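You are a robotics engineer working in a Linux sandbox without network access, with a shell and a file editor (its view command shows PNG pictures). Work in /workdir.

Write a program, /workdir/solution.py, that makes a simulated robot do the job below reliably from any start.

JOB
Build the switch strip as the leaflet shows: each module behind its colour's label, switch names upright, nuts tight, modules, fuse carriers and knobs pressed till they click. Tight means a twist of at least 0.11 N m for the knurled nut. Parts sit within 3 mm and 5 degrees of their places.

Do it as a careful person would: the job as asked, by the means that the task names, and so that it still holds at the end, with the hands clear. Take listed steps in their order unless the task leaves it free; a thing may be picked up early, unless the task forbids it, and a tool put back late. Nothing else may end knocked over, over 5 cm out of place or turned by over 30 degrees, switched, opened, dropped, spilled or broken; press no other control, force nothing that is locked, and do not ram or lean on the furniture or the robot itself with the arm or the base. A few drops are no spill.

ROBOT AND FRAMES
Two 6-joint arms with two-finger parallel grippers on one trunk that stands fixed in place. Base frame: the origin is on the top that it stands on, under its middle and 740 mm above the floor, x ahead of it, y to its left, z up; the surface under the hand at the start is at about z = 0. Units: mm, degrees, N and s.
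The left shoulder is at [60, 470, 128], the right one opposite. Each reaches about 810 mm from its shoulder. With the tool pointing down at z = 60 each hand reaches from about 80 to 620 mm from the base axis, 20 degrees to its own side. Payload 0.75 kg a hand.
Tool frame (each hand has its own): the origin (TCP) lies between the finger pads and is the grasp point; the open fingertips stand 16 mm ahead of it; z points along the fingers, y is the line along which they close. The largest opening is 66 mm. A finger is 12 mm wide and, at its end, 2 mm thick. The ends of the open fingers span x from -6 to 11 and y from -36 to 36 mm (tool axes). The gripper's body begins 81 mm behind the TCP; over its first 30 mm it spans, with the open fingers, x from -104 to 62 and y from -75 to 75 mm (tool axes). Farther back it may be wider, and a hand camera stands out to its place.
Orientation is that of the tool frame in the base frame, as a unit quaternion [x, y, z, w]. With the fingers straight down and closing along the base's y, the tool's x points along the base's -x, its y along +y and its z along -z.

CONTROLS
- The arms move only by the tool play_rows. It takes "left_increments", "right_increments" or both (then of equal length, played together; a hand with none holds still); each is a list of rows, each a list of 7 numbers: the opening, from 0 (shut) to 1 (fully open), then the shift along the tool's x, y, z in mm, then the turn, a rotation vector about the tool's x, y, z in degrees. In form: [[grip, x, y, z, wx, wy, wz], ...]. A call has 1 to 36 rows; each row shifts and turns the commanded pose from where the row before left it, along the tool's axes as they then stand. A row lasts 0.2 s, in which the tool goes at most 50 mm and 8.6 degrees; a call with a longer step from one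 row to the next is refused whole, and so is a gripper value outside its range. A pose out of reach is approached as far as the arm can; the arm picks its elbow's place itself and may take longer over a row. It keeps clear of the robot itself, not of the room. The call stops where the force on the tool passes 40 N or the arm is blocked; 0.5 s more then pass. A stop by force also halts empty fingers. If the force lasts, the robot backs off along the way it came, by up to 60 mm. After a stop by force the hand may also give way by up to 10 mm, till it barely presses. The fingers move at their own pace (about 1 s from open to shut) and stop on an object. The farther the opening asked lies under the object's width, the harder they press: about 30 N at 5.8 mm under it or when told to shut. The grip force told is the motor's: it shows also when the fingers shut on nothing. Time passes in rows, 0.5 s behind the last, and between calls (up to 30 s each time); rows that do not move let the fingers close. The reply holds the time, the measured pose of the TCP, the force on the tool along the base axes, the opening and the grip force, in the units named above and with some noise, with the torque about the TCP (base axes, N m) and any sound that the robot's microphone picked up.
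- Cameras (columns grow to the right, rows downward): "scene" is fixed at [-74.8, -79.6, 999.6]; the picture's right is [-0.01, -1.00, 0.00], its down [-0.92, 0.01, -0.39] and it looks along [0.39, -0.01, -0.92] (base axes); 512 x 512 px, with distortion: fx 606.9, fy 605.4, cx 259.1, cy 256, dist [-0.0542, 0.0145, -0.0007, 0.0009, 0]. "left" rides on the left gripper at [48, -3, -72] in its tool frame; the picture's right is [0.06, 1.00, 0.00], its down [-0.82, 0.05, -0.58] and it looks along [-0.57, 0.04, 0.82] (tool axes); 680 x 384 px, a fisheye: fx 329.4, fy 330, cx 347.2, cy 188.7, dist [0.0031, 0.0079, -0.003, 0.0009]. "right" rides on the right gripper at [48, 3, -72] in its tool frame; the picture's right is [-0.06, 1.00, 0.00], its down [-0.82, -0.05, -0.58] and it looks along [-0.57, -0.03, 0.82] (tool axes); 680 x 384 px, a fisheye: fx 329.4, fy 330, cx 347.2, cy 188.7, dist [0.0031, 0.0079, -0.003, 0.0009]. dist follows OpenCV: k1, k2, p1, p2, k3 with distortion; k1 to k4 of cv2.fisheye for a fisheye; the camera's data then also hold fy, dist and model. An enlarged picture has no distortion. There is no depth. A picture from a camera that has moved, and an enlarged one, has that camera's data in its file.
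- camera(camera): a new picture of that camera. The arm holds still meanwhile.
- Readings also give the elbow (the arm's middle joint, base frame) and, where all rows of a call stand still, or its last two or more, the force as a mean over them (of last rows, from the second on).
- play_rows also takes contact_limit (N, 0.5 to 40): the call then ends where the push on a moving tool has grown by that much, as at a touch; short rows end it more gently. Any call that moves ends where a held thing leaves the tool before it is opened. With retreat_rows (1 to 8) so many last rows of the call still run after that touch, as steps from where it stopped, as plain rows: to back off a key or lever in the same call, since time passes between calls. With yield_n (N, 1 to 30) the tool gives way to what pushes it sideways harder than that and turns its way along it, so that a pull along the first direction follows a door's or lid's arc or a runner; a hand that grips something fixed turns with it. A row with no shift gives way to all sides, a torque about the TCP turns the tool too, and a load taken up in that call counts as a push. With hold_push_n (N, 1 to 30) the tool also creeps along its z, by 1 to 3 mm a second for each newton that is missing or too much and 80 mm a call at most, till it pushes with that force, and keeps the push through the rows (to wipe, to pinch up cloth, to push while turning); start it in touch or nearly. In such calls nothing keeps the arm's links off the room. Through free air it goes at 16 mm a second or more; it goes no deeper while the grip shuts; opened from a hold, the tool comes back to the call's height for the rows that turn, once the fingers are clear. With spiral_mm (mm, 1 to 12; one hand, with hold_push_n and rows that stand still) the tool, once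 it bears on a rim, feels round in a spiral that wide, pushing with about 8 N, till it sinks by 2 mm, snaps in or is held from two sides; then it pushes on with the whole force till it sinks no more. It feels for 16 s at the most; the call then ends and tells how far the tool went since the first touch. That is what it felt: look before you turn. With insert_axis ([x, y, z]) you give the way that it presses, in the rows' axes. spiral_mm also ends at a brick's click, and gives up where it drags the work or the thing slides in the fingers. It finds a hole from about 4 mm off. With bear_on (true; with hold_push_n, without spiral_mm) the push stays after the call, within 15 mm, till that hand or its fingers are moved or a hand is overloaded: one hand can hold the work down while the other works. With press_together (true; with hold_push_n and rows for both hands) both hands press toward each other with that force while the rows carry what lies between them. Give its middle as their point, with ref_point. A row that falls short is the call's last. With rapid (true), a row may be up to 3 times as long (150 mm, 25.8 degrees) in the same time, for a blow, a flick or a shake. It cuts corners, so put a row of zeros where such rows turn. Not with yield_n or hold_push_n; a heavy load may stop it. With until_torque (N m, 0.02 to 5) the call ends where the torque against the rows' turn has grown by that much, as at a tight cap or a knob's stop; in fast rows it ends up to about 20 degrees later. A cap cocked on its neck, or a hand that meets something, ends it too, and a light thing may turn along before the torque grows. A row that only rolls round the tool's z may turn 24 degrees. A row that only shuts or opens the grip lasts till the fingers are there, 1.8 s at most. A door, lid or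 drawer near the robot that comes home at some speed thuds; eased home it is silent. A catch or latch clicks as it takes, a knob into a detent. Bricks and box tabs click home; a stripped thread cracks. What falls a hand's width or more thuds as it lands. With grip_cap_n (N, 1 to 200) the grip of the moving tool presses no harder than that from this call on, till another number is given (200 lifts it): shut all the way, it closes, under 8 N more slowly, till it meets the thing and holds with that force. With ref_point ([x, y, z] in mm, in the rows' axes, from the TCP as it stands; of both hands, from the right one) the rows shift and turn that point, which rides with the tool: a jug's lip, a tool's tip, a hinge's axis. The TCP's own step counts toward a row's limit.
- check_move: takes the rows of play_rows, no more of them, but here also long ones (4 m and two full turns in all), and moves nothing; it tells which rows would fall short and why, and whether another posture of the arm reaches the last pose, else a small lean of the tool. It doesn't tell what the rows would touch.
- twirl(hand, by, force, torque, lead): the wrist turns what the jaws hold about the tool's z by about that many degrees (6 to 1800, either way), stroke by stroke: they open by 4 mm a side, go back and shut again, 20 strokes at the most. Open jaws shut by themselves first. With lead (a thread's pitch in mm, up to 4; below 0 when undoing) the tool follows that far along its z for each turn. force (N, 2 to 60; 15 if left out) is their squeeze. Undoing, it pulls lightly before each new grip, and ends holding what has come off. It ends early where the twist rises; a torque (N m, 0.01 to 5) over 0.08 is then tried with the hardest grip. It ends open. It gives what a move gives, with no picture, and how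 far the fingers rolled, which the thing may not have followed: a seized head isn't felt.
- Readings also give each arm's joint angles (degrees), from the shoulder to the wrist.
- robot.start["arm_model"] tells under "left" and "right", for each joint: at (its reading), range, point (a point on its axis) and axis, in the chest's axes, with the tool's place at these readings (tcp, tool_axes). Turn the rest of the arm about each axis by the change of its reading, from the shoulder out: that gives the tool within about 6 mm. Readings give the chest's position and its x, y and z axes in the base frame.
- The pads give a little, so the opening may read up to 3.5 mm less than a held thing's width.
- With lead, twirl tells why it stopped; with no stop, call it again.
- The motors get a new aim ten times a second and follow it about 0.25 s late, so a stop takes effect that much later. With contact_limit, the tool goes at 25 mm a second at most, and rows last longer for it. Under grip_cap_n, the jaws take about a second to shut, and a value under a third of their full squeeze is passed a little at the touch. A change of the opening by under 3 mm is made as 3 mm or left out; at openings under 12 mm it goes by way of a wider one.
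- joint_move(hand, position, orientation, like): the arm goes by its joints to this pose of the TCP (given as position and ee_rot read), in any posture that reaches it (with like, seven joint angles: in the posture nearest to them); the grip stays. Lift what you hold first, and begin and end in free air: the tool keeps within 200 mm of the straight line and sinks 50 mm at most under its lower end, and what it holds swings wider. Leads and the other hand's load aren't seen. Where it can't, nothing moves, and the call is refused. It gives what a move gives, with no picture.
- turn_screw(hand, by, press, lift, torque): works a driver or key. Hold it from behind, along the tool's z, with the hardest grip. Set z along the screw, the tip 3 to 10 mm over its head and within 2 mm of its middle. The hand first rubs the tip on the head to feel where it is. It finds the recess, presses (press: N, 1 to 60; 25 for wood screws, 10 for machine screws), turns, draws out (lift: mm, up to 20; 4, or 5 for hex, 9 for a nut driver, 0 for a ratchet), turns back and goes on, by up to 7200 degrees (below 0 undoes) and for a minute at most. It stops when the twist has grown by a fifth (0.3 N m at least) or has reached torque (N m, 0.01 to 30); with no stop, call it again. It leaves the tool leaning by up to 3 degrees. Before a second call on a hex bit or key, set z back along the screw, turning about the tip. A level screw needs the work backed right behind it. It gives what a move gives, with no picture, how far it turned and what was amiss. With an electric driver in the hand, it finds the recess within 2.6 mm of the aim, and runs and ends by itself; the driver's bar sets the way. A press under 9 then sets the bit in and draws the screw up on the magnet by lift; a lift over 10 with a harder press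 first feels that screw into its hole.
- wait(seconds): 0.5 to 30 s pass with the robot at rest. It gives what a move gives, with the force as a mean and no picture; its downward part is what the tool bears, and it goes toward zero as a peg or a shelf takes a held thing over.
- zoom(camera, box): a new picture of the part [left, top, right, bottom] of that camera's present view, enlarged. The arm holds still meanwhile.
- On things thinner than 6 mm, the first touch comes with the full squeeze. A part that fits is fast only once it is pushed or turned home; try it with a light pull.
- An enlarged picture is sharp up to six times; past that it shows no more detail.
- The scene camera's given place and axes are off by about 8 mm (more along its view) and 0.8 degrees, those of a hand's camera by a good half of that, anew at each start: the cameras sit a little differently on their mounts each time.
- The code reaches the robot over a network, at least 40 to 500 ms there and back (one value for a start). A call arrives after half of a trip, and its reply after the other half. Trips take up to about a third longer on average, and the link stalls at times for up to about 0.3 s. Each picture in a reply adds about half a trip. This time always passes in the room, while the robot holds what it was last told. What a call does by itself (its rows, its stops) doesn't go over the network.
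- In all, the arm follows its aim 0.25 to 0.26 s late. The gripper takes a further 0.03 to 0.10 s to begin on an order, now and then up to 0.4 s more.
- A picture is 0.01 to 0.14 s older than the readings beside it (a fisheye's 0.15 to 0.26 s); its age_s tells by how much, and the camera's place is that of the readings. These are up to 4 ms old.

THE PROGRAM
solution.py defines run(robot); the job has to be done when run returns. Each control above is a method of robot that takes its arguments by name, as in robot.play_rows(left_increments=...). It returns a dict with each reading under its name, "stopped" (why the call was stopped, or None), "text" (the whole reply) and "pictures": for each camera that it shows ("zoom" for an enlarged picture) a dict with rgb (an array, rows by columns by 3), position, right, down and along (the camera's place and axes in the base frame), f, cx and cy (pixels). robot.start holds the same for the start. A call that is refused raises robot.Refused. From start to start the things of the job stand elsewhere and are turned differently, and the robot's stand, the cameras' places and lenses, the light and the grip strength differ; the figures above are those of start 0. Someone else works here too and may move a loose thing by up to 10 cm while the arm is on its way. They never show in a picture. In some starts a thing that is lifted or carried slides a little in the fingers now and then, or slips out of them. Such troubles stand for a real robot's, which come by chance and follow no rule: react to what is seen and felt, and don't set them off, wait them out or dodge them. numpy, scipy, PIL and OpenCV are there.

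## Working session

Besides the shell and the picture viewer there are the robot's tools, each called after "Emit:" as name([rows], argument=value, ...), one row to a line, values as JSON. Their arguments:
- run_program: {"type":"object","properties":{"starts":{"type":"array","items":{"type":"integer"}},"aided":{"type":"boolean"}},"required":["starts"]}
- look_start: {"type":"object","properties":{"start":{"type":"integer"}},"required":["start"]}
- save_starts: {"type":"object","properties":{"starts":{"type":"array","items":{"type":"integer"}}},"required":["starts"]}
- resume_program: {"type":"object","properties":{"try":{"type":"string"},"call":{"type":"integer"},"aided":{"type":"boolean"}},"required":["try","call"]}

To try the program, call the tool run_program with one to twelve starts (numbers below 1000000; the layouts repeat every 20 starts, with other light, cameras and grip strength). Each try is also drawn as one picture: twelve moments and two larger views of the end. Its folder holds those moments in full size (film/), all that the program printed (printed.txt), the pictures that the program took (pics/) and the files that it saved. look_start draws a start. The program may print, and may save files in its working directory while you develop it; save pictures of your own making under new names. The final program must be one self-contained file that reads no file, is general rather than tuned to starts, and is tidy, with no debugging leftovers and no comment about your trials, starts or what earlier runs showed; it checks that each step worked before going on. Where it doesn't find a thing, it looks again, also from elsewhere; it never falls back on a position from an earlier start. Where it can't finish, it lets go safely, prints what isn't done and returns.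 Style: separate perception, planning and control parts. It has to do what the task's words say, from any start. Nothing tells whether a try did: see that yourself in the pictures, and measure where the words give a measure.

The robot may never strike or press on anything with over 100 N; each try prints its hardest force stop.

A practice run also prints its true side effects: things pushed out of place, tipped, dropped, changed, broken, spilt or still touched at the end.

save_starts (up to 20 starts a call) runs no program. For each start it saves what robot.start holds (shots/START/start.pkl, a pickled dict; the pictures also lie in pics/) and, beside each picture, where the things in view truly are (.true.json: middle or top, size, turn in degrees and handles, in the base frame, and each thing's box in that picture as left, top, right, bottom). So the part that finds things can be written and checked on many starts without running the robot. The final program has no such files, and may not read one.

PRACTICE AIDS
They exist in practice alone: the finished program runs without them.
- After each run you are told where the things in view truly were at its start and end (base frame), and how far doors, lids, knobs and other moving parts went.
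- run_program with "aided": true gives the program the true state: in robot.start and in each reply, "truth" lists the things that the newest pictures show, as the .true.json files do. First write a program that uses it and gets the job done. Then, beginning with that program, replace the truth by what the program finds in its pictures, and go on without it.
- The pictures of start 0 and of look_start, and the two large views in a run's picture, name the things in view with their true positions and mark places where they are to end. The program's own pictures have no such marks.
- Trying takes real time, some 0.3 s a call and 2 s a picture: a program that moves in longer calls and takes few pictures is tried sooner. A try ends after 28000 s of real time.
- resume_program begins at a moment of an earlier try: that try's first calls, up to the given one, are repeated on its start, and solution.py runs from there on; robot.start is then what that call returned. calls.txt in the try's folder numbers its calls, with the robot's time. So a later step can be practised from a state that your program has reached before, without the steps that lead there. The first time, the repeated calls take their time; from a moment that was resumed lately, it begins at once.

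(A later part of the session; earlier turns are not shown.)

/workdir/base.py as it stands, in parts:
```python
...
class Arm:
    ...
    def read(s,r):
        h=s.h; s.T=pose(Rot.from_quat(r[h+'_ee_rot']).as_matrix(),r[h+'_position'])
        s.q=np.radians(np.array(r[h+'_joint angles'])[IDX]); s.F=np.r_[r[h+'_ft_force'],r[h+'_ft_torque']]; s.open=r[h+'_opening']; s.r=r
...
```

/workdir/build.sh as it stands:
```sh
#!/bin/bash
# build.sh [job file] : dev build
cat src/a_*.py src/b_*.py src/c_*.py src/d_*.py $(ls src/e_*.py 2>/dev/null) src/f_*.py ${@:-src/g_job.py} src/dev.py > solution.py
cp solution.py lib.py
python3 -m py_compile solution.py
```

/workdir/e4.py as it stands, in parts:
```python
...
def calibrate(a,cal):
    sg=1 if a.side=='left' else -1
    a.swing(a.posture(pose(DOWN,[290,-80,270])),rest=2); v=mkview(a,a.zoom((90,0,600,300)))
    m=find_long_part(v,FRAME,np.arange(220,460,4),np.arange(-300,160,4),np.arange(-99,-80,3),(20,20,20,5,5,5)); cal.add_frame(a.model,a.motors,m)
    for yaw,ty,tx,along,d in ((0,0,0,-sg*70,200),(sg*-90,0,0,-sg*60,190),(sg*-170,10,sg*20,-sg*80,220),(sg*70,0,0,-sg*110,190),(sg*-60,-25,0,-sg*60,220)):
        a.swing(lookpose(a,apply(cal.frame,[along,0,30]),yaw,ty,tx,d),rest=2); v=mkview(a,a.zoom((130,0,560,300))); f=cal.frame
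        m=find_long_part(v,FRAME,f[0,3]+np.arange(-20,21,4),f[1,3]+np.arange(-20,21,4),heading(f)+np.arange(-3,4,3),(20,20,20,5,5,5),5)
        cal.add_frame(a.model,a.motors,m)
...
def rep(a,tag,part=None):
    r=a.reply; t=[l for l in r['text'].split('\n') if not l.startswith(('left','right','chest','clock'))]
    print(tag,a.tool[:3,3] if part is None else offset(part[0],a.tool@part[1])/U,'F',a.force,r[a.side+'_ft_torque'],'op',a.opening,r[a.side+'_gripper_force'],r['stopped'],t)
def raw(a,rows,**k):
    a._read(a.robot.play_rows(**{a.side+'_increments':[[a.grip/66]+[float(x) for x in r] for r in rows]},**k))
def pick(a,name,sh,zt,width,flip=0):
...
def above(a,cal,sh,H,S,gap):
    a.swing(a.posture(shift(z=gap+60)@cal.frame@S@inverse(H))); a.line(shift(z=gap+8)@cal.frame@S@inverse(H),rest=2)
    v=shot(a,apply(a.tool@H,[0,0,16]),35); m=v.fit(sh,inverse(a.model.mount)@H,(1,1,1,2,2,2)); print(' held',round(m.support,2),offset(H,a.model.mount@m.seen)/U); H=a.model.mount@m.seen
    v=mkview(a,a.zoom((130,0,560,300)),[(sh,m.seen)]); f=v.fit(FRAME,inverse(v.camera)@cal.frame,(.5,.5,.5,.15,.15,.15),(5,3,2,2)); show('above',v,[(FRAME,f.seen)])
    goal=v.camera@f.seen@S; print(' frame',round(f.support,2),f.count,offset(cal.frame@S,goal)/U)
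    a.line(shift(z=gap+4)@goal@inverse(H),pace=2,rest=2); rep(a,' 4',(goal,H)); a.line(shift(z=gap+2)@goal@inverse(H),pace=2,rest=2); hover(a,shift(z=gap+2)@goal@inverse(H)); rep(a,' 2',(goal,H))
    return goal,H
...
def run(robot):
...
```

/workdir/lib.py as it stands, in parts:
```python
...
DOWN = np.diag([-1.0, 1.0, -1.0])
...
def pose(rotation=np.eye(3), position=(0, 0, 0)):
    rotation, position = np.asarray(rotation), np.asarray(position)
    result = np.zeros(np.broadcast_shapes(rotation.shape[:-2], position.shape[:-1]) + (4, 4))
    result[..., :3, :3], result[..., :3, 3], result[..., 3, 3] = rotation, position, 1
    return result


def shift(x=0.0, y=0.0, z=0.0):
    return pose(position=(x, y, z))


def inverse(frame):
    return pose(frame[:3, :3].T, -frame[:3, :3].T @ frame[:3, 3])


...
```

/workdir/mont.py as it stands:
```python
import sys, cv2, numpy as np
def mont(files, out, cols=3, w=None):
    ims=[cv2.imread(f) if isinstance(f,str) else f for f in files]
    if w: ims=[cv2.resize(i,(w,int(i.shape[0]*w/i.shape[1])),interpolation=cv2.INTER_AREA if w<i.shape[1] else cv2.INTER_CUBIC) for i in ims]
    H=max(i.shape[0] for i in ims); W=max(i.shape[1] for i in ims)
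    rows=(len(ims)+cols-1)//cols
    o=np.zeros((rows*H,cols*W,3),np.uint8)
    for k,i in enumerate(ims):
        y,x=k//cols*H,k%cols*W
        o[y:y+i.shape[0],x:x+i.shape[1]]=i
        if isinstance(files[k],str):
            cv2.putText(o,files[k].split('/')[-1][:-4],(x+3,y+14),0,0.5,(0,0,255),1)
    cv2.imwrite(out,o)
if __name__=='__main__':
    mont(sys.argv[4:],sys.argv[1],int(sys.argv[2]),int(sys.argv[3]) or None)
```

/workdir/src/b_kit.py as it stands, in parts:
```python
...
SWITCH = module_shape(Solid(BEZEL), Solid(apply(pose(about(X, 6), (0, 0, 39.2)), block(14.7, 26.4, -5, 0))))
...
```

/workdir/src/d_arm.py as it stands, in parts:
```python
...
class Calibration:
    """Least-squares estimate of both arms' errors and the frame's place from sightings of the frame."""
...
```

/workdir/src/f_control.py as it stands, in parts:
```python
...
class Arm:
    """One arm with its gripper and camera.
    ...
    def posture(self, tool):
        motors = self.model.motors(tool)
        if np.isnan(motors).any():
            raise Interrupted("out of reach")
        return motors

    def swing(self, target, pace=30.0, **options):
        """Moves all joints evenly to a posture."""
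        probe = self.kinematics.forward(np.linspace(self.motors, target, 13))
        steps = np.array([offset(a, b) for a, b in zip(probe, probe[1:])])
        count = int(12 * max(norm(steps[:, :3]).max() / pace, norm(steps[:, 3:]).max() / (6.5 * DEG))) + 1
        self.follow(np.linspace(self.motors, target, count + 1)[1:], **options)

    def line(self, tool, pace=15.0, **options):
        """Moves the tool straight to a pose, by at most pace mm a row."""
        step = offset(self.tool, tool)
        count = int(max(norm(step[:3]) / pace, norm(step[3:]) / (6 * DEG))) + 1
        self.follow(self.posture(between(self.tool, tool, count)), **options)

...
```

```bash
cd /workdir && cat src/d_arm.py src/f_control.py src/dev.py e4.py
```

```text
# ======================================================================================================
# The arm's model
# ======================================================================================================

JOINTS = [0, 1, 3, 4, 5, 6]


class Kinematics:
    """Waist, shoulder, elbow and a three-axis wrist. Angles count about +z or +y of the upright arm."""

    def __init__(self, model, chest):
        points = np.array(model["point"])[JOINTS]
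        axes = np.array(model["axis"])[JOINTS]
        side = np.sign(axes[0, 2])
        self.signs = np.array([side, 1, 1, side, 1, side])
        self.limits = np.sort(np.array(model["range"])[JOINTS] * self.signs[:, None], axis=1) * DEG
        self.shoulder = points[1] + np.round(chest)
        angles = self.angles(model["at"])
        upper = (points[2] - points[1]) @ turn(Z * angles[0]) @ turn(Y * angles[1])
        self.upper = upper * (1, 0, 1)
        self.forearm = norm(points[4] - points[2])
        self.hand = norm(np.array(model["tcp"]) - points[4])

    def angles(self, reading):
        return np.array(reading)[JOINTS] * self.signs * DEG

    def chain(self, angles):
        """Tool pose, and a point on each joint's axis with that axis. Takes a stack of postures too."""
        angles = np.asarray(angles)
        rotation = np.eye(3)
        point = np.broadcast_to(self.shoulder, angles.shape[:-1] + (3,))
        links = (0 * Z, self.upper, 0 * Z, self.forearm * Z, 0 * Z, self.hand * Z)
        points, axes = [], []
        for joint, (axis, link) in enumerate(zip((Z, Y, Y, Z, Y, Z), links)):
            rotation = rotation @ turn(angles[..., joint, None] * axis)
            points.append(point)
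            axes.append(rotation @ axis)
            point = point + rotation @ link
        return pose(rotation, point), np.stack(points, -2), np.stack(axes, -2)

    def forward(self, angles):
        return self.chain(angles)[0]

    def backward(self, tool):
        """The elbow-up posture for a tool pose, or a stack of them; NaN where it is out of reach."""
        x, y, z = np.moveaxis(tool[..., :3, 3] - self.hand * tool[..., :3, 2] - self.shoulder, -1, 0)
        radius, upper = np.hypot(x, y), norm(self.upper)
        span, crook = np.hypot(radius, z), np.arctan2(self.upper[0], self.upper[2])
        cosine = (span ** 2 - upper ** 2 - self.forearm ** 2) / (2 * upper * self.forearm)
        bend = np.arccos(np.clip(cosine, -1, 1))
        lean = np.arctan2(radius, z) - np.arctan2(self.forearm * np.sin(bend), upper + self.forearm * np.cos(bend))
        waist = np.arctan2(y, x)
        forearm = turn(np.multiply.outer(waist, Z)) @ turn(np.multiply.outer(lean + bend, Y))
        wrist = np.swapaxes(forearm, -1, -2) @ tool[..., :3, :3]
        angles = np.stack([waist, lean - crook, bend + crook,
                           np.arctan2(wrist[..., 1, 2], wrist[..., 0, 2]),
                           np.arccos(np.clip(wrist[..., 2, 2], -1, 1)),
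                           np.arctan2(wrist[..., 2, 1], -wrist[..., 2, 0])], -1)
        return np.where(cosine[..., None] < 1, angles, np.nan)


class ArmModel:
    """Where an arm and its camera truly are for given motor angles."""

    # Prior spread of the unknowns: zero error of each joint, shift and turn of the arm's foot and of the camera.
    SPREAD = np.r_[np.array([1.2, 0.5, 0.5, 3, 3, 3]) * DEG, 3, 3, 2, np.array([0.4, 0.4, 0.01]) * DEG,
                   4, 4, 7, np.full(3, 0.35 * DEG)]

    def __init__(self, kinematics, stated_mount):
        self.kinematics = kinematics
        self.stated_mount = stated_mount
        self.errors = np.zeros(len(self.SPREAD))

    @property
    def mount(self):
        """Pose of the camera in the tool frame."""
        return nudge(self.stated_mount, self.errors[12:])

    @property
    def foot(self):
        """Carries poses of the arm as it is read to where they truly are."""
        shoulder = shift(*self.kinematics.shoulder)
        return nudge(shoulder, self.errors[6:12]) @ inverse(shoulder)

    def tool(self, motors):
        return self.foot @ self.kinematics.forward(motors + self.errors[:6])

    def motors(self, tool):
        """Motor angles that put the tool at a pose, or at each of a stack; NaN where none do."""
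        return self.kinematics.backward(inverse(self.foot) @ tool) - self.errors[:6]


class Calibration:
    """Least-squares estimate of both arms' errors and the frame's place from sightings of the frame."""

    PLACE_SPREAD = np.r_[100, 100, 0.01, 0.001 * DEG, 0.001 * DEG, 20 * DEG]
    ARM_NOISE = np.r_[0.2, 0.2, 0.2, np.full(3, 0.06 * DEG)]

    def __init__(self, models):
        self.models = list(models)
        self.level_guess = None
        self.place_error = np.zeros(6)
        self.sightings = []
        self.mount_sightings = []

    @property
    def frame(self):
        return nudge(self.level_guess, self.place_error)

    def add_frame(self, model, motors, match):
        """match: the frame as fitted in a picture taken at these motor angles."""
        if self.level_guess is None:
            seen = model.tool(motors) @ model.mount @ match.seen
            self.level_guess = pose(about(Z, heading(seen)), (*seen[:2, 3], 0))
        carry = self._carry(inverse(match.seen))
        covariance = np.linalg.inv(match.information) + carry @ np.diag(self.ARM_NOISE ** 2) @ carry.T
        self.sightings.append((model, motors, match.seen, np.linalg.inv(covariance)))
        self._solve()

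    def add_fingers(self, model, match):
        """match: the tool frame as fitted to the fingers in a picture."""
        covariance = np.linalg.inv(match.information) + np.diag(np.r_[np.full(3, 0.1), np.full(3, 0.1 * DEG)] ** 2)
        self.mount_sightings.append((model, match.seen, np.linalg.inv(covariance)))
        if self.sightings:
            self._solve()

    @staticmethod
    def _carry(frame):
        """Turns a small motion given in the axes of frame into one in the axes that frame is given in."""
        rotation, position = frame[:3, :3], frame[:3, 3]
        return np.block([[rotation, np.cross(position, rotation.T).T], [np.zeros((3, 3)), rotation]])

    def _solve(self):
        size = len(ArmModel.SPREAD)
        prior = np.diag(np.concatenate([ArmModel.SPREAD] * len(self.models) + [self.PLACE_SPREAD]) ** -2.0)
        for _ in range(3):
            values = np.concatenate([model.errors for model in self.models] + [self.place_error])
            normal, gradient = prior.copy(), -prior @ values
            for model, slopes, placed, error, weight in self._equations():
                jacobian = np.zeros((6, len(values)))
                first = self.models.index(model) * size
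                jacobian[:, first:first + size] = slopes
                jacobian[:, -6:] = -np.eye(6) * placed
                weight = weight / max(1.0, np.sqrt(error @ weight @ error) / 5)
                normal += jacobian.T @ weight @ jacobian
                gradient += jacobian.T @ weight @ error
            values += np.linalg.solve(normal, gradient)
            for k, model in enumerate(self.models):
                model.errors = values[k * size:(k + 1) * size]
            self.place_error = values[-6:]

    def _equations(self):
        for model, motors, seen, weight in self.sightings:
            tool, points, axes = model.kinematics.chain(motors + model.errors[:6])
            back = inverse(tool @ model.mount @ seen)
            slopes = np.c_[self._carry(back) @ np.c_[np.cross(points, axes), axes].T,
                           self._carry(back @ shift(*model.kinematics.shoulder)), self._carry(inverse(seen))]
            yield model, slopes, True, offset(model.foot @ inverse(back), self.frame), weight
        for model, seen, weight in self.mount_sightings:
            slopes = np.c_[np.zeros((6, 12)), self._carry(inverse(seen))]
            yield model, slopes, False, offset(model.mount @ seen, np.eye(4)), weight


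# ======================================================================================================
# Control
# ======================================================================================================

FULL_OPENING = 66.0


class Interrupted(Exception):
    """A step did not go as planned; the job looks again and retries."""


class Arm:
    """One arm with its gripper and camera.

    A joint only moves once its command leads it by the width of its friction, so the arm keeps track of
    that lead and reverses it ahead of each change of direction.
    """

    FRICTION = np.array([0.3, 0.52, 0.44, 0.12, 0.1, 0.3]) * DEG

    def __init__(self, robot, side):
        self.robot, self.side = robot, side
        start = robot.start
        self.kinematics = Kinematics(start["arm_model"][side], start["chest position"])
        self.friction = self.FRICTION.copy()
        self.lead = np.zeros(6)
        self.grip = FULL_OPENING
        self._read(start)
        self.lens = start["pictures"][side]
        self.model = ArmModel(self.kinematics, inverse(self.kinematics.forward(self.motors)) @ camera_pose(self.lens))

    @property
    def tool(self):
        return self.model.tool(self.motors)

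    def _read(self, reply):
        side = self.side
        self.reply = reply
        self.opening = reply[f"{side}_opening"]
        self.force = np.array(reply[f"{side}_ft_force"])
        coarse = self.kinematics.angles(reply[f"{side}_joint angles"])
        tool, points, axes = self.kinematics.chain(coarse)
        # Joint angles come rounded to a millimetre's worth; the position's reading is ten times finer.
        slopes = np.cross(axes, tool[:3, 3] - points).T
        miss = np.array(reply[f"{side}_position"]) - tool[:3, 3]
        self.motors = coarse + slopes.T @ np.linalg.solve(slopes @ slopes.T + 1e4 * np.eye(3), miss)

    def _play(self, commands, **options):
        """Sends commanded postures as rows, the first one counted from the command that stands."""
        for first in range(0, len(commands), 36):
            batch = commands[first:first + 36]
            before, lead_before = self.motors, self.lead
            poses = self.kinematics.forward(np.vstack([before + lead_before, batch]))
            steps = [offset(a, b) / (1, 1, 1, DEG, DEG, DEG) for a, b in zip(poses, poses[1:])]
            rows = [[self.grip / FULL_OPENING, *map(float, step)] for step in steps]
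            self._read(self.robot.play_rows(**{f"{self.side}_increments": rows}, **options))
            self.lead = batch[-1] - self.motors
            if self.reply["stopped"]:
                self.lead = np.zeros(6)
                raise Interrupted(self.reply["stopped"])

    def follow(self, postures, rest=1, **options):
        """Moves through postures, one to a row, and rests for some rows at the last."""
        before, lead_before = self.motors, self.lead
        leads, lead, anchor = [], self.lead, self.motors
        sense = np.zeros(6)
        for posture in postures:
            moving = np.abs(posture - anchor) > self.friction / 20
            sense = np.where(moving, np.sign(posture - anchor), sense)
            lead = np.where(moving, sense * self.friction, lead)
            anchor = np.where(moving, posture, anchor)
            leads.append(lead)
        commands = list(np.array(postures) + leads)
        self._play(np.array(commands + commands[-1:] * rest), **options)
        self.trace = (before, lead_before, postures[-1], lead, self.motors, self.lead)
        # A joint that has followed leads by its friction, whatever the bookkeeping had made of it.
        followed = sense * (self.motors - before) > self.friction / 8
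        self.lead = np.where(followed, sense * self.friction, np.clip(self.lead, -self.friction, self.friction))

    def posture(self, tool):
        motors = self.model.motors(tool)
        if np.isnan(motors).any():
            raise Interrupted("out of reach")
        return motors

    def swing(self, target, pace=30.0, **options):
        """Moves all joints evenly to a posture."""
        probe = self.kinematics.forward(np.linspace(self.motors, target, 13))
        steps = np.array([offset(a, b) for a, b in zip(probe, probe[1:])])
        count = int(12 * max(norm(steps[:, :3]).max() / pace, norm(steps[:, 3:]).max() / (6.5 * DEG))) + 1
        self.follow(np.linspace(self.motors, target, count + 1)[1:], **options)

    def line(self, tool, pace=15.0, **options):
        """Moves the tool straight to a pose, by at most pace mm a row."""
        step = offset(self.tool, tool)
        count = int(max(norm(step[:3]) / pace, norm(step[3:]) / (6 * DEG))) + 1
        self.follow(self.posture(between(self.tool, tool, count)), **options)

    def settle(self, tool, within=0.3, tries=4):
        """Corrects by the readings until the tool stands at a pose close by. Tells whether it does."""
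        for _ in range(tries + 1):
            miss = offset(self.tool, tool)
            if norm(miss[:3]) < within and norm(miss[3:]) < within * 0.8 * DEG:
                return True
            if _ < tries:
                self.line(tool, rest=2)
        return False

    def set_grip(self, opening, **options):
        self.grip = float(np.clip(opening, 0, FULL_OPENING))
        self._play(np.array([self.motors + self.lead]), **options)

    def picture(self, centre, half_width):
        """Enlarged picture of the square about a direction (camera frame) that is half_width (tangent) wide."""
        lens = self.lens
        middle = np.array(centre[:2]) / centre[2]
        corners = middle + half_width * np.array([[-1, -1], [1, -1], [-1, 1], [1, 1]])
        radius = norm(corners)
        angle = np.arctan(radius)
        bent = angle * (1 + sum(k * angle ** (2 * n + 2) for n, k in enumerate(lens["dist"])))
        pixels = corners * (bent / radius)[:, None] * (lens["f"], lens["fy"]) + (lens["cx"], lens["cy"])
        size = lens["rgb"].shape[1::-1]
        box = np.r_[np.maximum(pixels.min(0), 0), np.minimum(pixels.max(0), size)]
        return self.zoom(box)

    def zoom(self, box):
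        picture = self.robot.zoom(camera=self.side, box=[int(round(b)) for b in box])["pictures"]["zoom"]
        return picture




# ---- development logging
import pickle, time, traceback
np.set_printoptions(precision=2, suppress=True, linewidth=170)
LOG = []
class Logged:
    def __init__(self, robot):
        self._r = robot; self.start = robot.start; self.Refused = robot.Refused
        LOG.append(('start', None, robot.start))
    def __getattr__(self, name):
        f = getattr(self._r, name)
        def call(**kw):
            try:
                r = f(**kw)
            except self.Refused as e:
                LOG.append((name, kw, dict(refused=str(e)))); raise
            lite = dict(r); lite['pictures'] = {c: {k: v for k, v in p.items() if k != 'rgb'} for c, p in r['pictures'].items()}
            LOG.append((name, kw, lite))
            return r
        return call
NOTES = []
def note(*a): NOTES.append((len(LOG) - 1,) + a)
_run = run
def run(robot):
    t = time.process_time()
    try:
        _run(Logged(robot))
    except Exception:
        print(traceback.format_exc())
    pickle.dump((LOG, NOTES), open('log.pkl', 'wb'))
    print('cpu %.0f' % (time.process_time() - t), '.' * 10)
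def ok(q): return ~np.isnan(q).any(-1)&(np.abs(q[...,[3,5]])<165*DEG).all(-1)&(q[...,4]<118*DEG)&(q[...,4]>25*DEG)&(q[...,2]>25*DEG)
def lookpose(a,aim,yaw,ty,tx,d):
    c=np.array(list(itertools.product(range(-60,61,15),range(-30,31,10),range(-30,31,10),(0,-30))),float)
    R=about(Z,yaw+c[:,0])@DOWN@about(Y,ty+c[:,1])@about(X,tx+c[:,2]); m=a.model.mount
    ray=R@(m[:3,:3]@np.array([0,-.31,.95])); T=pose(R,aim-ray*(d+c[:,3:])-R@m[:3,3]); q=a.model.motors(T)
    hull=apply(T,block(170,150,-120,-81,-21)); good=ok(q)&(T[:,2,3]>100)&(hull[...,2].min(1)>110)&((hull[...,0]<455+(hull[...,2])*.15)|(hull[...,2]>330)).all(1)&(ray[:,2]<-.7)
    cost=np.where(good,norm(c/(30,10,10,30)),np.inf); k=cost.argmin()
    return q[k] if good[k] else None
U=np.array([1,1,1,DEG,DEG,DEG])
def mkview(a,p,extra=()):
    b=[(Shape(finger(1,a.opening,1.)+finger(-1,a.opening,1.),50),inverse(a.model.mount))]
    return View(p,a.tool@a.model.mount,b+list(extra))
def shot(a,point,half,extra=()):
    c=apply(inverse(a.tool@a.model.mount),np.array([point]))[0]; return mkview(a,a.picture(c,half/c[2]),extra)
def show(name,v,items):
    im=np.clip(v.image,0,255).astype(np.uint8)[:,:,::-1].copy()
    for k,(sh,seen) in enumerate(items):
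        for p in v.edge_points(sh,seen)[1]: cv2.circle(im,(int(p[0]*16),int(p[1]*16)),14,[(255,0,255),(0,255,0)][k%2],-1,cv2.LINE_AA,4)
    cv2.imwrite(f'o{len(LOG):03d}_{name}.jpg',im)
def calibrate(a,cal):
    sg=1 if a.side=='left' else -1
    a.swing(a.posture(pose(DOWN,[290,-80,270])),rest=2); v=mkview(a,a.zoom((90,0,600,300)))
    m=find_long_part(v,FRAME,np.arange(220,460,4),np.arange(-300,160,4),np.arange(-99,-80,3),(20,20,20,5,5,5)); cal.add_frame(a.model,a.motors,m)
    for yaw,ty,tx,along,d in ((0,0,0,-sg*70,200),(sg*-90,0,0,-sg*60,190),(sg*-170,10,sg*20,-sg*80,220),(sg*70,0,0,-sg*110,190),(sg*-60,-25,0,-sg*60,220)):
        a.swing(lookpose(a,apply(cal.frame,[along,0,30]),yaw,ty,tx,d),rest=2); v=mkview(a,a.zoom((130,0,560,300))); f=cal.frame
        m=find_long_part(v,FRAME,f[0,3]+np.arange(-20,21,4),f[1,3]+np.arange(-20,21,4),heading(f)+np.arange(-3,4,3),(20,20,20,5,5,5),5)
        cal.add_frame(a.model,a.motors,m)
def locate(v,sh,P,r=12):
    d=np.array([[x,y,0] for x in np.arange(-r,r+.1,1) for y in np.arange(-r,r+.1,1)]); tr=inverse(v.camera)@pose(position=d)@P
    m=v.fit(sh,tr[v.scan(sh,inverse(v.camera)@P,tr,3).argmax()],(3,3,.3,.2,.2,3)); show('loc',v,[(sh,m.seen)]); return v.camera@m.seen,m
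def hover(a,T,within=.5):
    for k in range(6):
        e=offset(a.tool@PINCH,T@PINCH)
        if norm(e[:2])<within and abs(e[2])<1.2 and norm(e[3:])<.7*DEG: break
        if norm(e[3:])>.7*DEG: a.line(T,rest=2); continue
        tool,pts,ax=a.kinematics.chain(a.motors+a.model.errors[:6]); J=np.cross(ax[:3],(tool@PINCH)[:3,3]-pts[:3]).T
        dq=np.linalg.solve(J,tool[:3,:3]@e[:3]); dq=np.where(np.abs(dq)*norm(J.T)>.2,dq,0)
        a.follow([a.motors+np.r_[dq,0,0,0]],rest=2)
    print('  hover',k,e/U)
def rep(a,tag,part=None):
    r=a.reply; t=[l for l in r['text'].split('\n') if not l.startswith(('left','right','chest','clock'))]
    print(tag,a.tool[:3,3] if part is None else offset(part[0],a.tool@part[1])/U,'F',a.force,r[a.side+'_ft_torque'],'op',a.opening,r[a.side+'_gripper_force'],r['stopped'],t)
def raw(a,rows,**k):
    a._read(a.robot.play_rows(**{a.side+'_increments':[[a.grip/66]+[float(x) for x in r] for r in rows]},**k))
def pick(a,name,sh,zt,width,flip=0):
    t=[t for t in a.robot.start['truth'] if t['name']==name][0]; P=pose(about(Z,t['yaw']),[*t['centre'][:2],0])
    G=pose(about(Z,flip)@DOWN,[0,0,zt])@inverse(PINCH)
    a.set_grip(min(66,width+16)); a.swing(a.posture(shift(z=85)@P@G@shift(-15,0,0)),rest=2)
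    P,m=locate(shot(a,apply(P,[0,0,16]),45),sh,P); print(name,round(m.support,2),P[:3,3],heading(P),t['centre'],t['yaw'])
    P=pose(about(Z,heading(P)),P[:3,3])
    a.line(shift(z=25)@P@G); a.line(shift(z=6)@P@G,pace=8); a.line(P@G,pace=4,rest=2); hover(a,P@G,.8); rep(a,'at',(P,inverse(G)))
    a.set_grip(0); rep(a,'shut',(P,inverse(G))); H=inverse(a.tool)@P
    a.line(shift(z=95)@a.tool,rest=2); rep(a,'up')
    v=shot(a,apply(a.tool@H,[0,0,16]),35); m=v.fit(sh,inverse(a.model.mount)@H,(2,2,2,3,3,3)); show('held',v,[(sh,m.seen)])
    print(' held',round(m.support,2),offset(H,a.model.mount@m.seen)/U,offset(inverse(G),a.model.mount@m.seen)/U); return a.model.mount@m.seen
def above(a,cal,sh,H,S,gap):
    a.swing(a.posture(shift(z=gap+60)@cal.frame@S@inverse(H))); a.line(shift(z=gap+8)@cal.frame@S@inverse(H),rest=2)
    v=shot(a,apply(a.tool@H,[0,0,16]),35); m=v.fit(sh,inverse(a.model.mount)@H,(1,1,1,2,2,2)); print(' held',round(m.support,2),offset(H,a.model.mount@m.seen)/U); H=a.model.mount@m.seen
    v=mkview(a,a.zoom((130,0,560,300)),[(sh,m.seen)]); f=v.fit(FRAME,inverse(v.camera)@cal.frame,(.5,.5,.5,.15,.15,.15),(5,3,2,2)); show('above',v,[(FRAME,f.seen)])
    goal=v.camera@f.seen@S; print(' frame',round(f.support,2),f.count,offset(cal.frame@S,goal)/U)
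    a.line(shift(z=gap+4)@goal@inverse(H),pace=2,rest=2); rep(a,' 4',(goal,H)); a.line(shift(z=gap+2)@goal@inverse(H),pace=2,rest=2); hover(a,shift(z=gap+2)@goal@inverse(H)); rep(a,' 2',(goal,H))
    return goal,H
def check(a,sh,H,goal):
    v=shot(a,apply(a.tool@H,[0,0,26]),35); m=v.fit(sh,inverse(a.model.mount)@H,(1,1,3,2,2,2)); show('in',v,[(sh,m.seen)]); print(' seen',round(m.support,2),offset(goal,v.camera@m.seen)/U)
def run(robot):
    arms={h:Arm(robot,h) for h in('left','right')}; cal=Calibration([a.model for a in arms.values()])
    a=arms['left']; a.swing(a.posture(pose(DOWN,[300,480,250]))); a=arms['right']; calibrate(a,cal)
    a.swing(a.posture(pose(DOWN,[300,-250,150])))
    H=pick(a,'red switch module',SWITCH,25,40,180); goal,H=above(a,cal,SWITCH,H,shift(-28,0,8),22)
    for z in (19,14,8,4,2,0,-2,-4,-6,-8):
        T=shift(z=z)@goal@inverse(H); 
        if z>=4: a.line(T,pace=2,rest=2)
        else: raw(a,[[0,0,2,0,0,0],[0]*6,[0]*6])
        rep(a,f'z{z}',(goal,H))
    check(a,SWITCH,H,goal); raw(a,[[0,0,-4,0,0,0],[0]*6]); rep(a,'relax',(goal,H)); a.set_grip(50); rep(a,'open',(goal,H)); a.line(shift(z=90)@a.tool); 
    H=pick(a,'black dimmer module',DIMMER,25,40,180); goal,H=above(a,cal,DIMMER,H,shift(130,0,8),22)
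    for n in (8,15,22,28):
        raw(a,[[0]*6]*12,hold_push_n=n); rep(a,f'push{n}',(goal,H))
    check(a,DIMMER,H,goal); a.set_grip(50); rep(a,'open',(goal,H)); a.line(shift(z=90)@a.tool); rep(a,'end')
```

```bash
cd /workdir && cat runs/011_start0/printed.txt | cut -c1-220; ls runs/011_start0 start0/pics; cat tmp/u.py; cat start0/pics/000_scene.true.json 2>/dev/null | head -c 3000
```

```text
red switch module 0.68 [ 423.39 -345.17   -0.44] -100.84786459688902 [432.0, -339.0, 20.0] -100.0
  hover 0 [-0.45  0.3   0.05  0.23 -0.12 -0.2 ]
at [ 0.51  0.2   0.05 -0.23 -0.12 -0.2 ] F [-8.3 -4.1  0.2] [0.03, 0.08, 0.05] op 56.0 0.0 None []
shut [ 0.13  0.5  -0.02 -0.01 -0.29 -0.25] F [-6.4 -2.7  1.3] [-0.03, -0.14, 0.05] op 39.0 30.3 None []
up [ 423.96 -341.52  133.54] F [ 0.4 -1.2 -5.4] [-0.01, -0.14, 0.02] op 39.0 30.2 None []
 held 0.48 [-0.77  0.54 -1.39  0.55 -0.49 -0.65] [-0.9   0.03 -1.37  0.56 -0.19 -0.4 ]
 held 0.55 [-0.05 -0.14 -0.32 -0.39 -0.36  0.05]
 frame 0.98 365 [ 0.01 -0.12 -0.06 -0.01 -0.07  0.1 ]
 4 [ 1.38 -1.66 21.29 -0.44 -0.36 -0.15] F [ 8.4 11.1 -0.9] [-0.11, 0.09, -0.05] op 39.0 29.5 None []
  hover 2 [ 0.33  0.36  0.31 -0.08  0.33  0.1 ]
 2 [-0.45  0.39 24.33  0.08  0.33  0.1 ] F [1.9 4.8 2.1] [-0.04, -0.03, -0.1] op 39.0 29.7 None []
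z19 [-1.04  1.01 22.99  0.27  0.45  0.14] F [1.  1.3 3.3] [-0.06, 0.1, 0.14] op 39.0 29.7 None []
z14 [-0.37 -0.12 14.59  0.34  0.05  0.14] F [-0.1  0.6  2.4] [-0.04, 0.12, 0.11] op 39.0 30.3 None []
z8 [-0.29 -0.24  9.17  0.06  0.12  0.01] F [1.2 2.1 3.8] [-0.1, -0.02, -0.03] op 39.0 30.2 None []
z4 [-0.38 -0.28  4.87  0.    0.24 -0.08] F [0.  2.1 3.5] [-0.11, 0.04, -0.1] op 39.0 30.1 None []
z2 [-0.13 -0.37  1.38 -0.11  0.07 -0.09] F [-0.6  1.2  2.9] [-0.06, 0.05, -0.12] op 39.0 29.8 None []
z0 [-0.25 -0.18 -0.13 -0.12  0.05 -0.1 ] F [0.7 1.5 4.1] [-0.12, 0.11, -0.05] op 39.0 29.8 None []
z-2 [-0.33 -0.4  -1.   -0.13  0.05 -0.08] F [0.6 2.3 5.5] [-0.19, 0.06, -0.09] op 39.0 30.0 None []
z-4 [-0.44 -0.3  -1.   -0.11  0.07 -0.08] F [0.9 2.6 9.1] [-0.39, 0.11, -0.14] op 39.0 29.9 None []
z-6 [-1.11  0.39 -1.25  0.03  0.26 -0.1 ] F [ 1.2  3.  11.6] [-0.39, 0.03, -0.09] op 39.0 30.1 None []
z-8 [-1.11  0.38 -1.34  0.02  0.25 -0.1 ] F [-2.6 -0.3 10.8] [-0.39, 0.07, -0.14] op 39.0 30.2 None []
 seen 0.43 [-1.31  0.14 -1.85 -0.43  0.02  0.03]
relax [-1.11  0.39 -1.25  0.03  0.26 -0.1 ] F [-0.5  0.4  7.9] [-0.3, 0.01, -0.06] op 39.0 30.3 None []
open [-0.46 -1.09 -4.56 -0.36 -0.1  -0.09] F [-4.5 -3.2  5.1] [-0.02, -0.31, -0.09] op 49.5 0.0 None []
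black dimmer module 0.77 [ 131.39 -286.86   -0.04] -119.47294952274078 [138.0, -285.0, 30.0] -119.0
  hover 0 [-0.3   0.16  0.32  0.04 -0.36 -0.1 ]
at [ 0.46  0.14  0.32 -0.04 -0.36 -0.1 ] F [-1.6  1.7  3.5] [-0.1, 0.04, -0.02] op 56.0 0.0 None []
shut [ 0.66  0.32 -0.27  0.01 -0.23 -0.92] F [ 1.4 -0.8  6.3] [0.02, 0.29, 0.08] op 39.0 29.5 None []
up [ 132.74 -285.47  135.4 ] F [ 1.2 -1.7 -6.7] [0.13, 0.03, 0.02] op 39.0 30.3 None []
 held 0.67 [-0.01  0.51 -0.92  0.28 -0.22 -1.08] [-0.68  0.17 -0.65  0.27  0.01 -0.16]
 held 0.52 [-0.17 -0.1  -0.29 -0.17  0.25 -0.4 ]
 frame 0.87 576 [ 0.06 -0.14 -0.34 -0.04 -0.04 -0.03]
 4 [-1.09  0.36 24.97  0.12  0.03  0.18] F [ 1.9 -0.2  3.8] [-0.05, 0.16, 0.1] op 39.0 29.6 None []
  hover 4 [ 0.14 -0.1  -1.05 -0.06 -0.   -0.2 ]
 2 [-0.12 -0.09 22.95  0.06 -0.   -0.2 ] F [-0.7  0.7  2.2] [0.11, -0.08, 0.08] op 39.0 29.6 None []
push8 [-0.59 -0.2  -1.44 -0.01 -0.02 -0.14] F [-0.3  0.  12.2] [-0.06, 0.15, 0.01] op 39.0 29.5 None []
push15 [-0.74  0.03 -1.56  0.07  0.04 -0.14] F [-2.2 -1.2 16.9] [-0.4, 0.44, 0.1] op 39.0 29.6 None []
push22 [-0.98  0.73 -1.82  0.25  0.19 -0.17] F [-5.6 -2.  24.7] [-0.48, 0.5, 0.07] op 39.0 30.0 None []
push28 [-1.14  0.77 -2.33  0.32  0.25 -0.16] F [-6.9 -4.6 29.7] [-0.6, 0.62, 0.06] op 39.0 30.0 None []
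 seen 0.46 [-1.17  0.63 -1.69  0.03  0.38  0.16]
open [-1.76  5.66 -3.71  1.03  0.78 -0.48] F [-1.  -3.9 25. ] [-0.45, 0.9, 0.16] op 50.0 0.2 None []
end [ 347.45 -229.35  121.09] F [ 0.7 -0.2 -4.7] [0.01, -0.17, -0.04] op 50.0 0.0 None []
cpu 3 ..........
runs/011_start0:
calls.txt
film
film.png
log.pkl
o019_loc.jpg
o025_held.jpg
o029_above.jpg
o044_in.jpg
o050_loc.jpg
o056_held.jpg
o060_above.jpg
o071_in.jpg
pics
printed.txt
solution.py

start0/pics:
000_left.json
000_left.png
000_right.json
000_right.png
000_scene.json
000_scene.png
import sys; sys.path.insert(0,'.')
from lib import *
import json,glob
from mont import mont
def loadpic(f):
    p=json.load(open(f[:-4]+'.json')); p['rgb']=cv2.imread(f)[:,:,::-1].copy()
    for k in('position','right','down','along'): p[k]=np.array(p[k])
    return p
def loadrun(r):
    L,N=pickle.load(open(f'runs/{r}/log.pkl','rb'))
    class R: start=L[0][2]
    arms={h:Arm(R,h) for h in('left','right')}
    return L,N,arms
def picof(r,i,L=None,_c={}):
    if r not in _c:
        L=pickle.load(open(f"runs/{r}/log.pkl","rb"))[0]; fs=sorted(glob.glob(f"runs/{r}/pics/*_zoom.png"),key=lambda f:int(f.split("/")[-1].split("_")[0])); ii=[k for k,l in enumerate(L) if l[0]=="zoom" and "refused" not in l[2]]; _c[r]=dict(zip(ii[::-1],fs[::-1]))
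    return loadpic(_c[r][i])
def drawv(v,items,scale=1):
    im=np.clip(v.image,0,255).astype(np.uint8)[:,:,::-1].copy()
    if scale!=1: im=cv2.resize(im,None,fx=scale,fy=scale,interpolation=cv2.INTER_CUBIC)
    for k,(sh,seen) in enumerate(items):
        i,px,n=v.edge_points(sh,seen)
        for p in (px+.5)*scale-.5: cv2.circle(im,(int(p[0]*16),int(p[1]*16)),12,[(0,0,255),(0,255,0),(255,0,255),(255,255,0)][k%4],-1,cv2.LINE_AA,4)
    return im
```

View /workdir/start0/pics/000_scene.png

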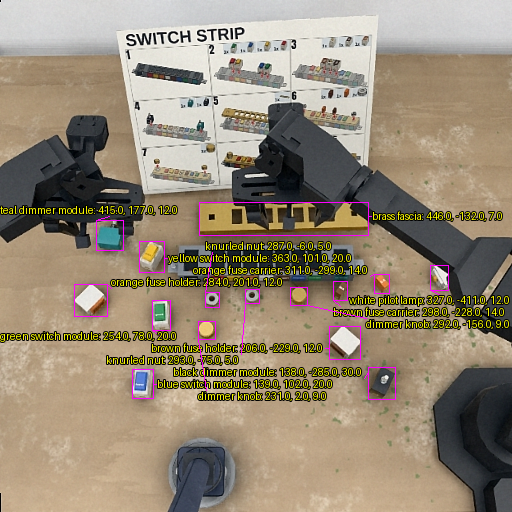

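```bash
cd /workdir && python3 -c "
import pickle
L,N=pickle.load(open('runs/011_start0/log.pkl','rb'))
for t in L[0][2]['truth']: print(t)
print(L[0][2].keys())
print(L[-1][2]['text'])
print(L[-1][2].keys())
for t in L[-2][2].get('truth',[]): print(t)
"; cat runs/011_start0/calls.txt | tail -30 | cut -c1-200
```

```text
{'name': 'brass fascia', 'centre': [446.0, -132.0, 7.0], 'size': [304.0, 56.0, 13.0], 'yaw': -89.0, 'tilt': 0, 'foot_top_z': [0.0, 13.0]}
{'name': 'red switch module', 'centre': [432.0, -339.0, 20.0], 'size': [24.0, 40.0, 41.0], 'yaw': -100.0, 'tilt': 0, 'foot_top_z': [0.0, 41.0]}
{'name': 'yellow switch module', 'centre': [363.0, 101.0, 20.0], 'size': [24.0, 40.0, 41.0], 'yaw': -115.0, 'tilt': 0, 'foot_top_z': [0.0, 41.0]}
{'name': 'blue switch module', 'centre': [139.0, 102.0, 20.0], 'size': [24.0, 40.0, 41.0], 'yaw': -93.0, 'tilt': 0, 'foot_top_z': [0.0, 41.0]}
{'name': 'green switch module', 'centre': [254.0, 78.0, 20.0], 'size': [24.0, 40.0, 41.0], 'yaw': -85.0, 'tilt': 0, 'foot_top_z': [0.0, 41.0]}
{'name': 'white pilot lamp', 'centre': [327.0, -411.0, 12.0], 'size': [24.0, 40.0, 40.0], 'yaw': 113.0, 'tilt': 90, 'foot_top_z': [0.0, 24.0]}
{'name': 'orange fuse holder', 'centre': [284.0, 201.0, 12.0], 'size': [24.0, 40.0, 36.0], 'yaw': 50.0, 'tilt': 90, 'foot_top_z': [0.0, 24.0]}
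{'name': 'brown fuse holder', 'centre': [206.0, -229.0, 12.0], 'size': [24.0, 40.0, 36.0], 'yaw': -44.0, 'tilt': 90, 'foot_top_z': [0.0, 24.0]}
{'name': 'black dimmer module', 'centre': [138.0, -285.0, 30.0], 'size': [24.0, 40.0, 59.0], 'yaw': -119.0, 'tilt': 0, 'foot_top_z': [0.0, 59.0]}
{'name': 'teal dimmer module', 'centre': [415.0, 177.0, 12.0], 'size': [24.0, 40.0, 59.0], 'yaw': -7.0, 'tilt': 90, 'foot_top_z': [0.0, 24.0]}
{'name': 'orange fuse carrier', 'centre': [311.0, -299.0, 14.0], 'size': [11.0, 23.0, 27.0], 'yaw': -55.0, 'tilt': 0, 'foot_top_z': [0.0, 27.0]}
{'name': 'brown fuse carrier', 'centre': [298.0, -228.0, 14.0], 'size': [11.0, 23.0, 27.0], 'yaw': -125.0, 'tilt': 0, 'foot_top_z': [0.0, 27.0]}
{'name': 'knurled nut', 'centre': [287.0, -6.0, 5.0], 'size': [23.0, 23.0, 10.0], 'yaw': -113.0, 'tilt': 0, 'foot_top_z': [0.0, 10.0]}
{'name': 'knurled nut', 'centre': [293.0, -75.0, 5.0], 'size': [23.0, 23.0, 10.0], 'yaw': -108.0, 'tilt': 0, 'foot_top_z': [0.0, 10.0]}
{'name': 'dimmer knob', 'centre': [292.0, -156.0, 9.0], 'size': [27.0, 27.0, 18.0], 'yaw': -111.0, 'tilt': 0, 'foot_top_z': [0.0, 18.0]}
{'name': 'dimmer knob', 'centre': [231.0, 2.0, 9.0], 'size': [27.0, 27.0, 18.0], 'yaw': -82.0, 'tilt': 0, 'foot_top_z': [0.0, 18.0]}
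dict_keys(['stopped', 'text', 'clock', 'left_position', 'left_ee_rot', 'left_ft_force', 'left_ft_torque', 'left_opening', 'left_gripper_force', 'left_joint angles', 'left_elbow', 'right_position', 'right_ee_rot', 'right_ft_force', 'right_ft_torque', 'right_opening', 'right_gripper_force', 'right_joint angles', 'right_elbow', 'chest position', 'chest axes', 'truth', 'pictures', 'arm_model'])
clock: 137.8
left_position: [297.0, 479.7, 249.7]
left_ee_rot: [0.0, 1.0, -0.009, -0.001]
left_ft_force: [5.6, -0.6, 2.9]
left_ft_torque: [0.0, 0.03, 0.05]
left_opening: 66.0
left_gripper_force: 0.1
left_joint angles: [-3.2, -22.8, 0.0, 108.7, 1.0, 94.3, -3.1]
left_elbow: [-0.9, 467.2, 427.9]
right_position: [350.3, -217.6, 122.0]
right_ee_rot: [-0.699, 0.715, 0.011, 0.027]
right_ft_force: [0.7, -0.2, -4.7]
right_ft_torque: [0.01, -0.17, -0.04]
right_opening: 50.0
right_gripper_force: 0.0
right_joint angles: [40.2, 6.0, 0.0, 103.2, 1.6, 67.8, -49.1]
right_elbow: [129.0, -410.9, 420.1]
right joints allow a turn about the tool's z of: [220.0, -120.0]
chest position: [0.1, 0.1, 128.0]
chest axes: [[1.0, 0.0, 0.0], [0.0, 1.0, 0.0], [0.0, 0.0, 1.0]]
dict_keys(['stopped', 'text', 'clock', 'left_position', 'left_ee_rot', 'left_ft_force', 'left_ft_torque', 'left_opening', 'left_gripper_force', 'left_joint angles', 'left_elbow', 'right_position', 'right_ee_rot', 'right_ft_force', 'right_ft_torque', 'right_opening', 'right_gripper_force', 'right_joint angles', 'right_elbow', "right joints allow a turn about the tool's z of", 'chest position', 'chest axes', 'truth', 'pictures'])
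{'name': 'brass fascia', 'centre': [446.0, -132.0, 7.0], 'size': [304.0, 56.0, 13.0], 'yaw': -89.0, 'tilt': 0, 'foot_top_z': [0.0, 13.0]}
{'name': 'red switch module', 'centre': [350.0, -72.0, 28.0], 'size': [24.0, 40.0, 41.0], 'yaw': -90.0, 'tilt': 0, 'foot_top_z': [8.0, 49.0]}
{'name': 'yellow switch module', 'centre': [363.0, 101.0, 20.0], 'size': [24.0, 40.0, 41.0], 'yaw': -115.0, 'tilt': 0, 'foot_top_z': [0.0, 41.0]}
{'name': 'blue switch module', 'centre': [139.0, 102.0, 20.0], 'size': [24.0, 40.0, 41.0], 'yaw': -93.0, 'tilt': 0, 'foot_top_z': [0.0, 41.0]}
{'name': 'green switch module', 'centre': [254.0, 78.0, 20.0], 'size': [24.0, 40.0, 41.0], 'yaw': -85.0, 'tilt': 0, 'foot_top_z': [0.0, 41.0]}
{'name': 'white pilot lamp', 'centre': [327.0, -411.0, 12.0], 'size': [24.0, 40.0, 40.0], 'yaw': 113.0, 'tilt': 90, 'foot_top_z': [0.0, 24.0]}
{'name': 'orange fuse holder', 'centre': [284.0, 201.0, 12.0], 'size': [24.0, 40.0, 36.0], 'yaw': 50.0, 'tilt': 90, 'foot_top_z': [0.0, 24.0]}
{'name': 'brown fuse holder', 'centre': [206.0, -229.0, 12.0], 'size': [24.0, 40.0, 36.0], 'yaw': -44.0, 'tilt': 90, 'foot_top_z': [0.0, 24.0]}
{'name': 'black dimmer module', 'centre': [350.0, -230.0, 38.0], 'size': [24.0, 40.0, 59.0], 'yaw': -90.0, 'tilt': 0, 'foot_top_z': [8.0, 67.0]}
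{'name': 'teal dimmer module', 'centre': [415.0, 177.0, 12.0], 'size': [24.0, 40.0, 59.0], 'yaw': -7.0, 'tilt': 90, 'foot_top_z': [0.0, 24.0]}
{'name': 'orange fuse carrier', 'centre': [311.0, -299.0, 14.0], 'size': [11.0, 23.0, 27.0], 'yaw': -55.0, 'tilt': 0, 'foot_top_z': [0.0, 27.0]}
{'name': 'brown fuse carrier', 'centre': [298.0, -228.0, 14.0], 'size': [11.0, 23.0, 27.0], 'yaw': -125.0, 'tilt': 0, 'foot_top_z': [0.0, 27.0]}
{'name': 'knurled nut', 'centre': [287.0, -6.0, 5.0], 'size': [23.0, 23.0, 10.0], 'yaw': -113.0, 'tilt': 0, 'foot_top_z': [0.0, 10.0]}
{'name': 'knurled nut', 'centre': [293.0, -75.0, 5.0], 'size': [23.0, 23.0, 10.0], 'yaw': -108.0, 'tilt': 0, 'foot_top_z': [0.0, 10.0]}
{'name': 'dimmer knob', 'centre': [292.0, -156.0, 9.0], 'size': [27.0, 27.0, 18.0], 'yaw': -111.0, 'tilt': 0, 'foot_top_z': [0.0, 18.0]}
{'name': 'dimmer knob', 'centre': [231.0, 2.0, 9.0], 'size': [27.0, 27.0, 18.0], 'yaw': -82.0, 'tilt': 0, 'foot_top_z': [0.0, 18.0]}
43 84.8 s zoom
44 86.2 s play_rows
45 87.6 s play_rows
46 89.8 s play_rows
47 91.3 s play_rows
48 94.7 s play_rows
49 95.0 s zoom
50 97.2 s play_rows
51 98.9 s play_rows
52 100.5 s play_rows
53 102.4 s play_rows
54 105.1 s play_rows
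55 105.5 s zoom
56 108.6 s play_rows
57 110.6 s play_rows
58 110.9 s zoom
59 111.4 s zoom
60 113.4 s play_rows
61 114.9 s play_rows
62 116.3 s play_rows
63 117.8 s play_rows
64 119.2 s play_rows
65 120.7 s play_rows
66 123.9 s play_rows
67 127.1 s play_rows
68 130.4 s play_rows
69 133.6 s play_rows
70 133.9 s zoom
71 135.4 s play_rows
72 137.8 s play_rows
```

```bash
cd /workdir && ls runs/ tmp | head -120; ls runs/002* runs/003* runs/001* | head -60
```

```text
runs/:
002_start1
003_start0
004_start0
004_start6
004_start8
005_start4
006_start0
006_start4
007_start0
007_start1
008_start0
009_start10
009_start2
009_start3
009_start4
009_start5
009_start6
009_start7
009_start8
009_start9
010_start11
010_start12
010_start13
010_start14
010_start15
010_start16
010_start17
010_start18
010_start19
011_start0

tmp:
006_start0.fit
006_start4.fit
a.png
b.png
c.png
cache.py
f.py
fing.pkl
g.py
h.py
h2.py
h3.py
k.py
kin.py
p.py
r.py
s.py
s2.py
s3.py
s4.py
s5.py
s6.py
s7.py
s8.py
s9.py
sc0.png
sc1.png
sc2.png
sc3.png
survey.pkl
u.py
runs/002_start1:
pics

runs/003_start0:
calls.txt
film
film.png
pics
printed.txt
solution.pyls: cannot access 'runs/001*': No such file or directory
```

```bash
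cd /workdir && python3 - <<'E'
s=open('e4.py').read()
i=s.index('def run(robot):')
open('e_common.py','w').write(s[:i])
open('e5.py','w').write('''def run(robot):
    arms={h:Arm(robot,h) for h in('left','right')}; cal=Calibration([a.model for a in arms.values()])
    a=arms['left']; a.swing(a.posture(pose(DOWN,[300,480,250]))); a=arms['right']; calibrate(a,cal)
    a.swing(a.posture(pose(DOWN,[300,-250,150])))
    H=pick(a,'red switch module',SWITCH,25,40,180); goal,H=above(a,cal,SWITCH,H,shift(-84,0,8),22)
    a.line(shift(z=3)@goal@inverse(H),pace=3,rest=2); rep(a,'z3',(goal,H))
    for k in range(12):
        raw(a,[[0,0,2,0,0,0],[0]*6,[0]*6]); rep(a,f'd{k}',(goal,H))
    for k in range(18):
        raw(a,[[0,0,-2,0,0,0],[0]*6,[0]*6]); rep(a,f'u{k}',(goal,H))
    print([t for t in a.reply['truth'] if 'red' in t['name']])
''')
E
./build.sh e_common.py e5.py
```

```text
(no output)
```

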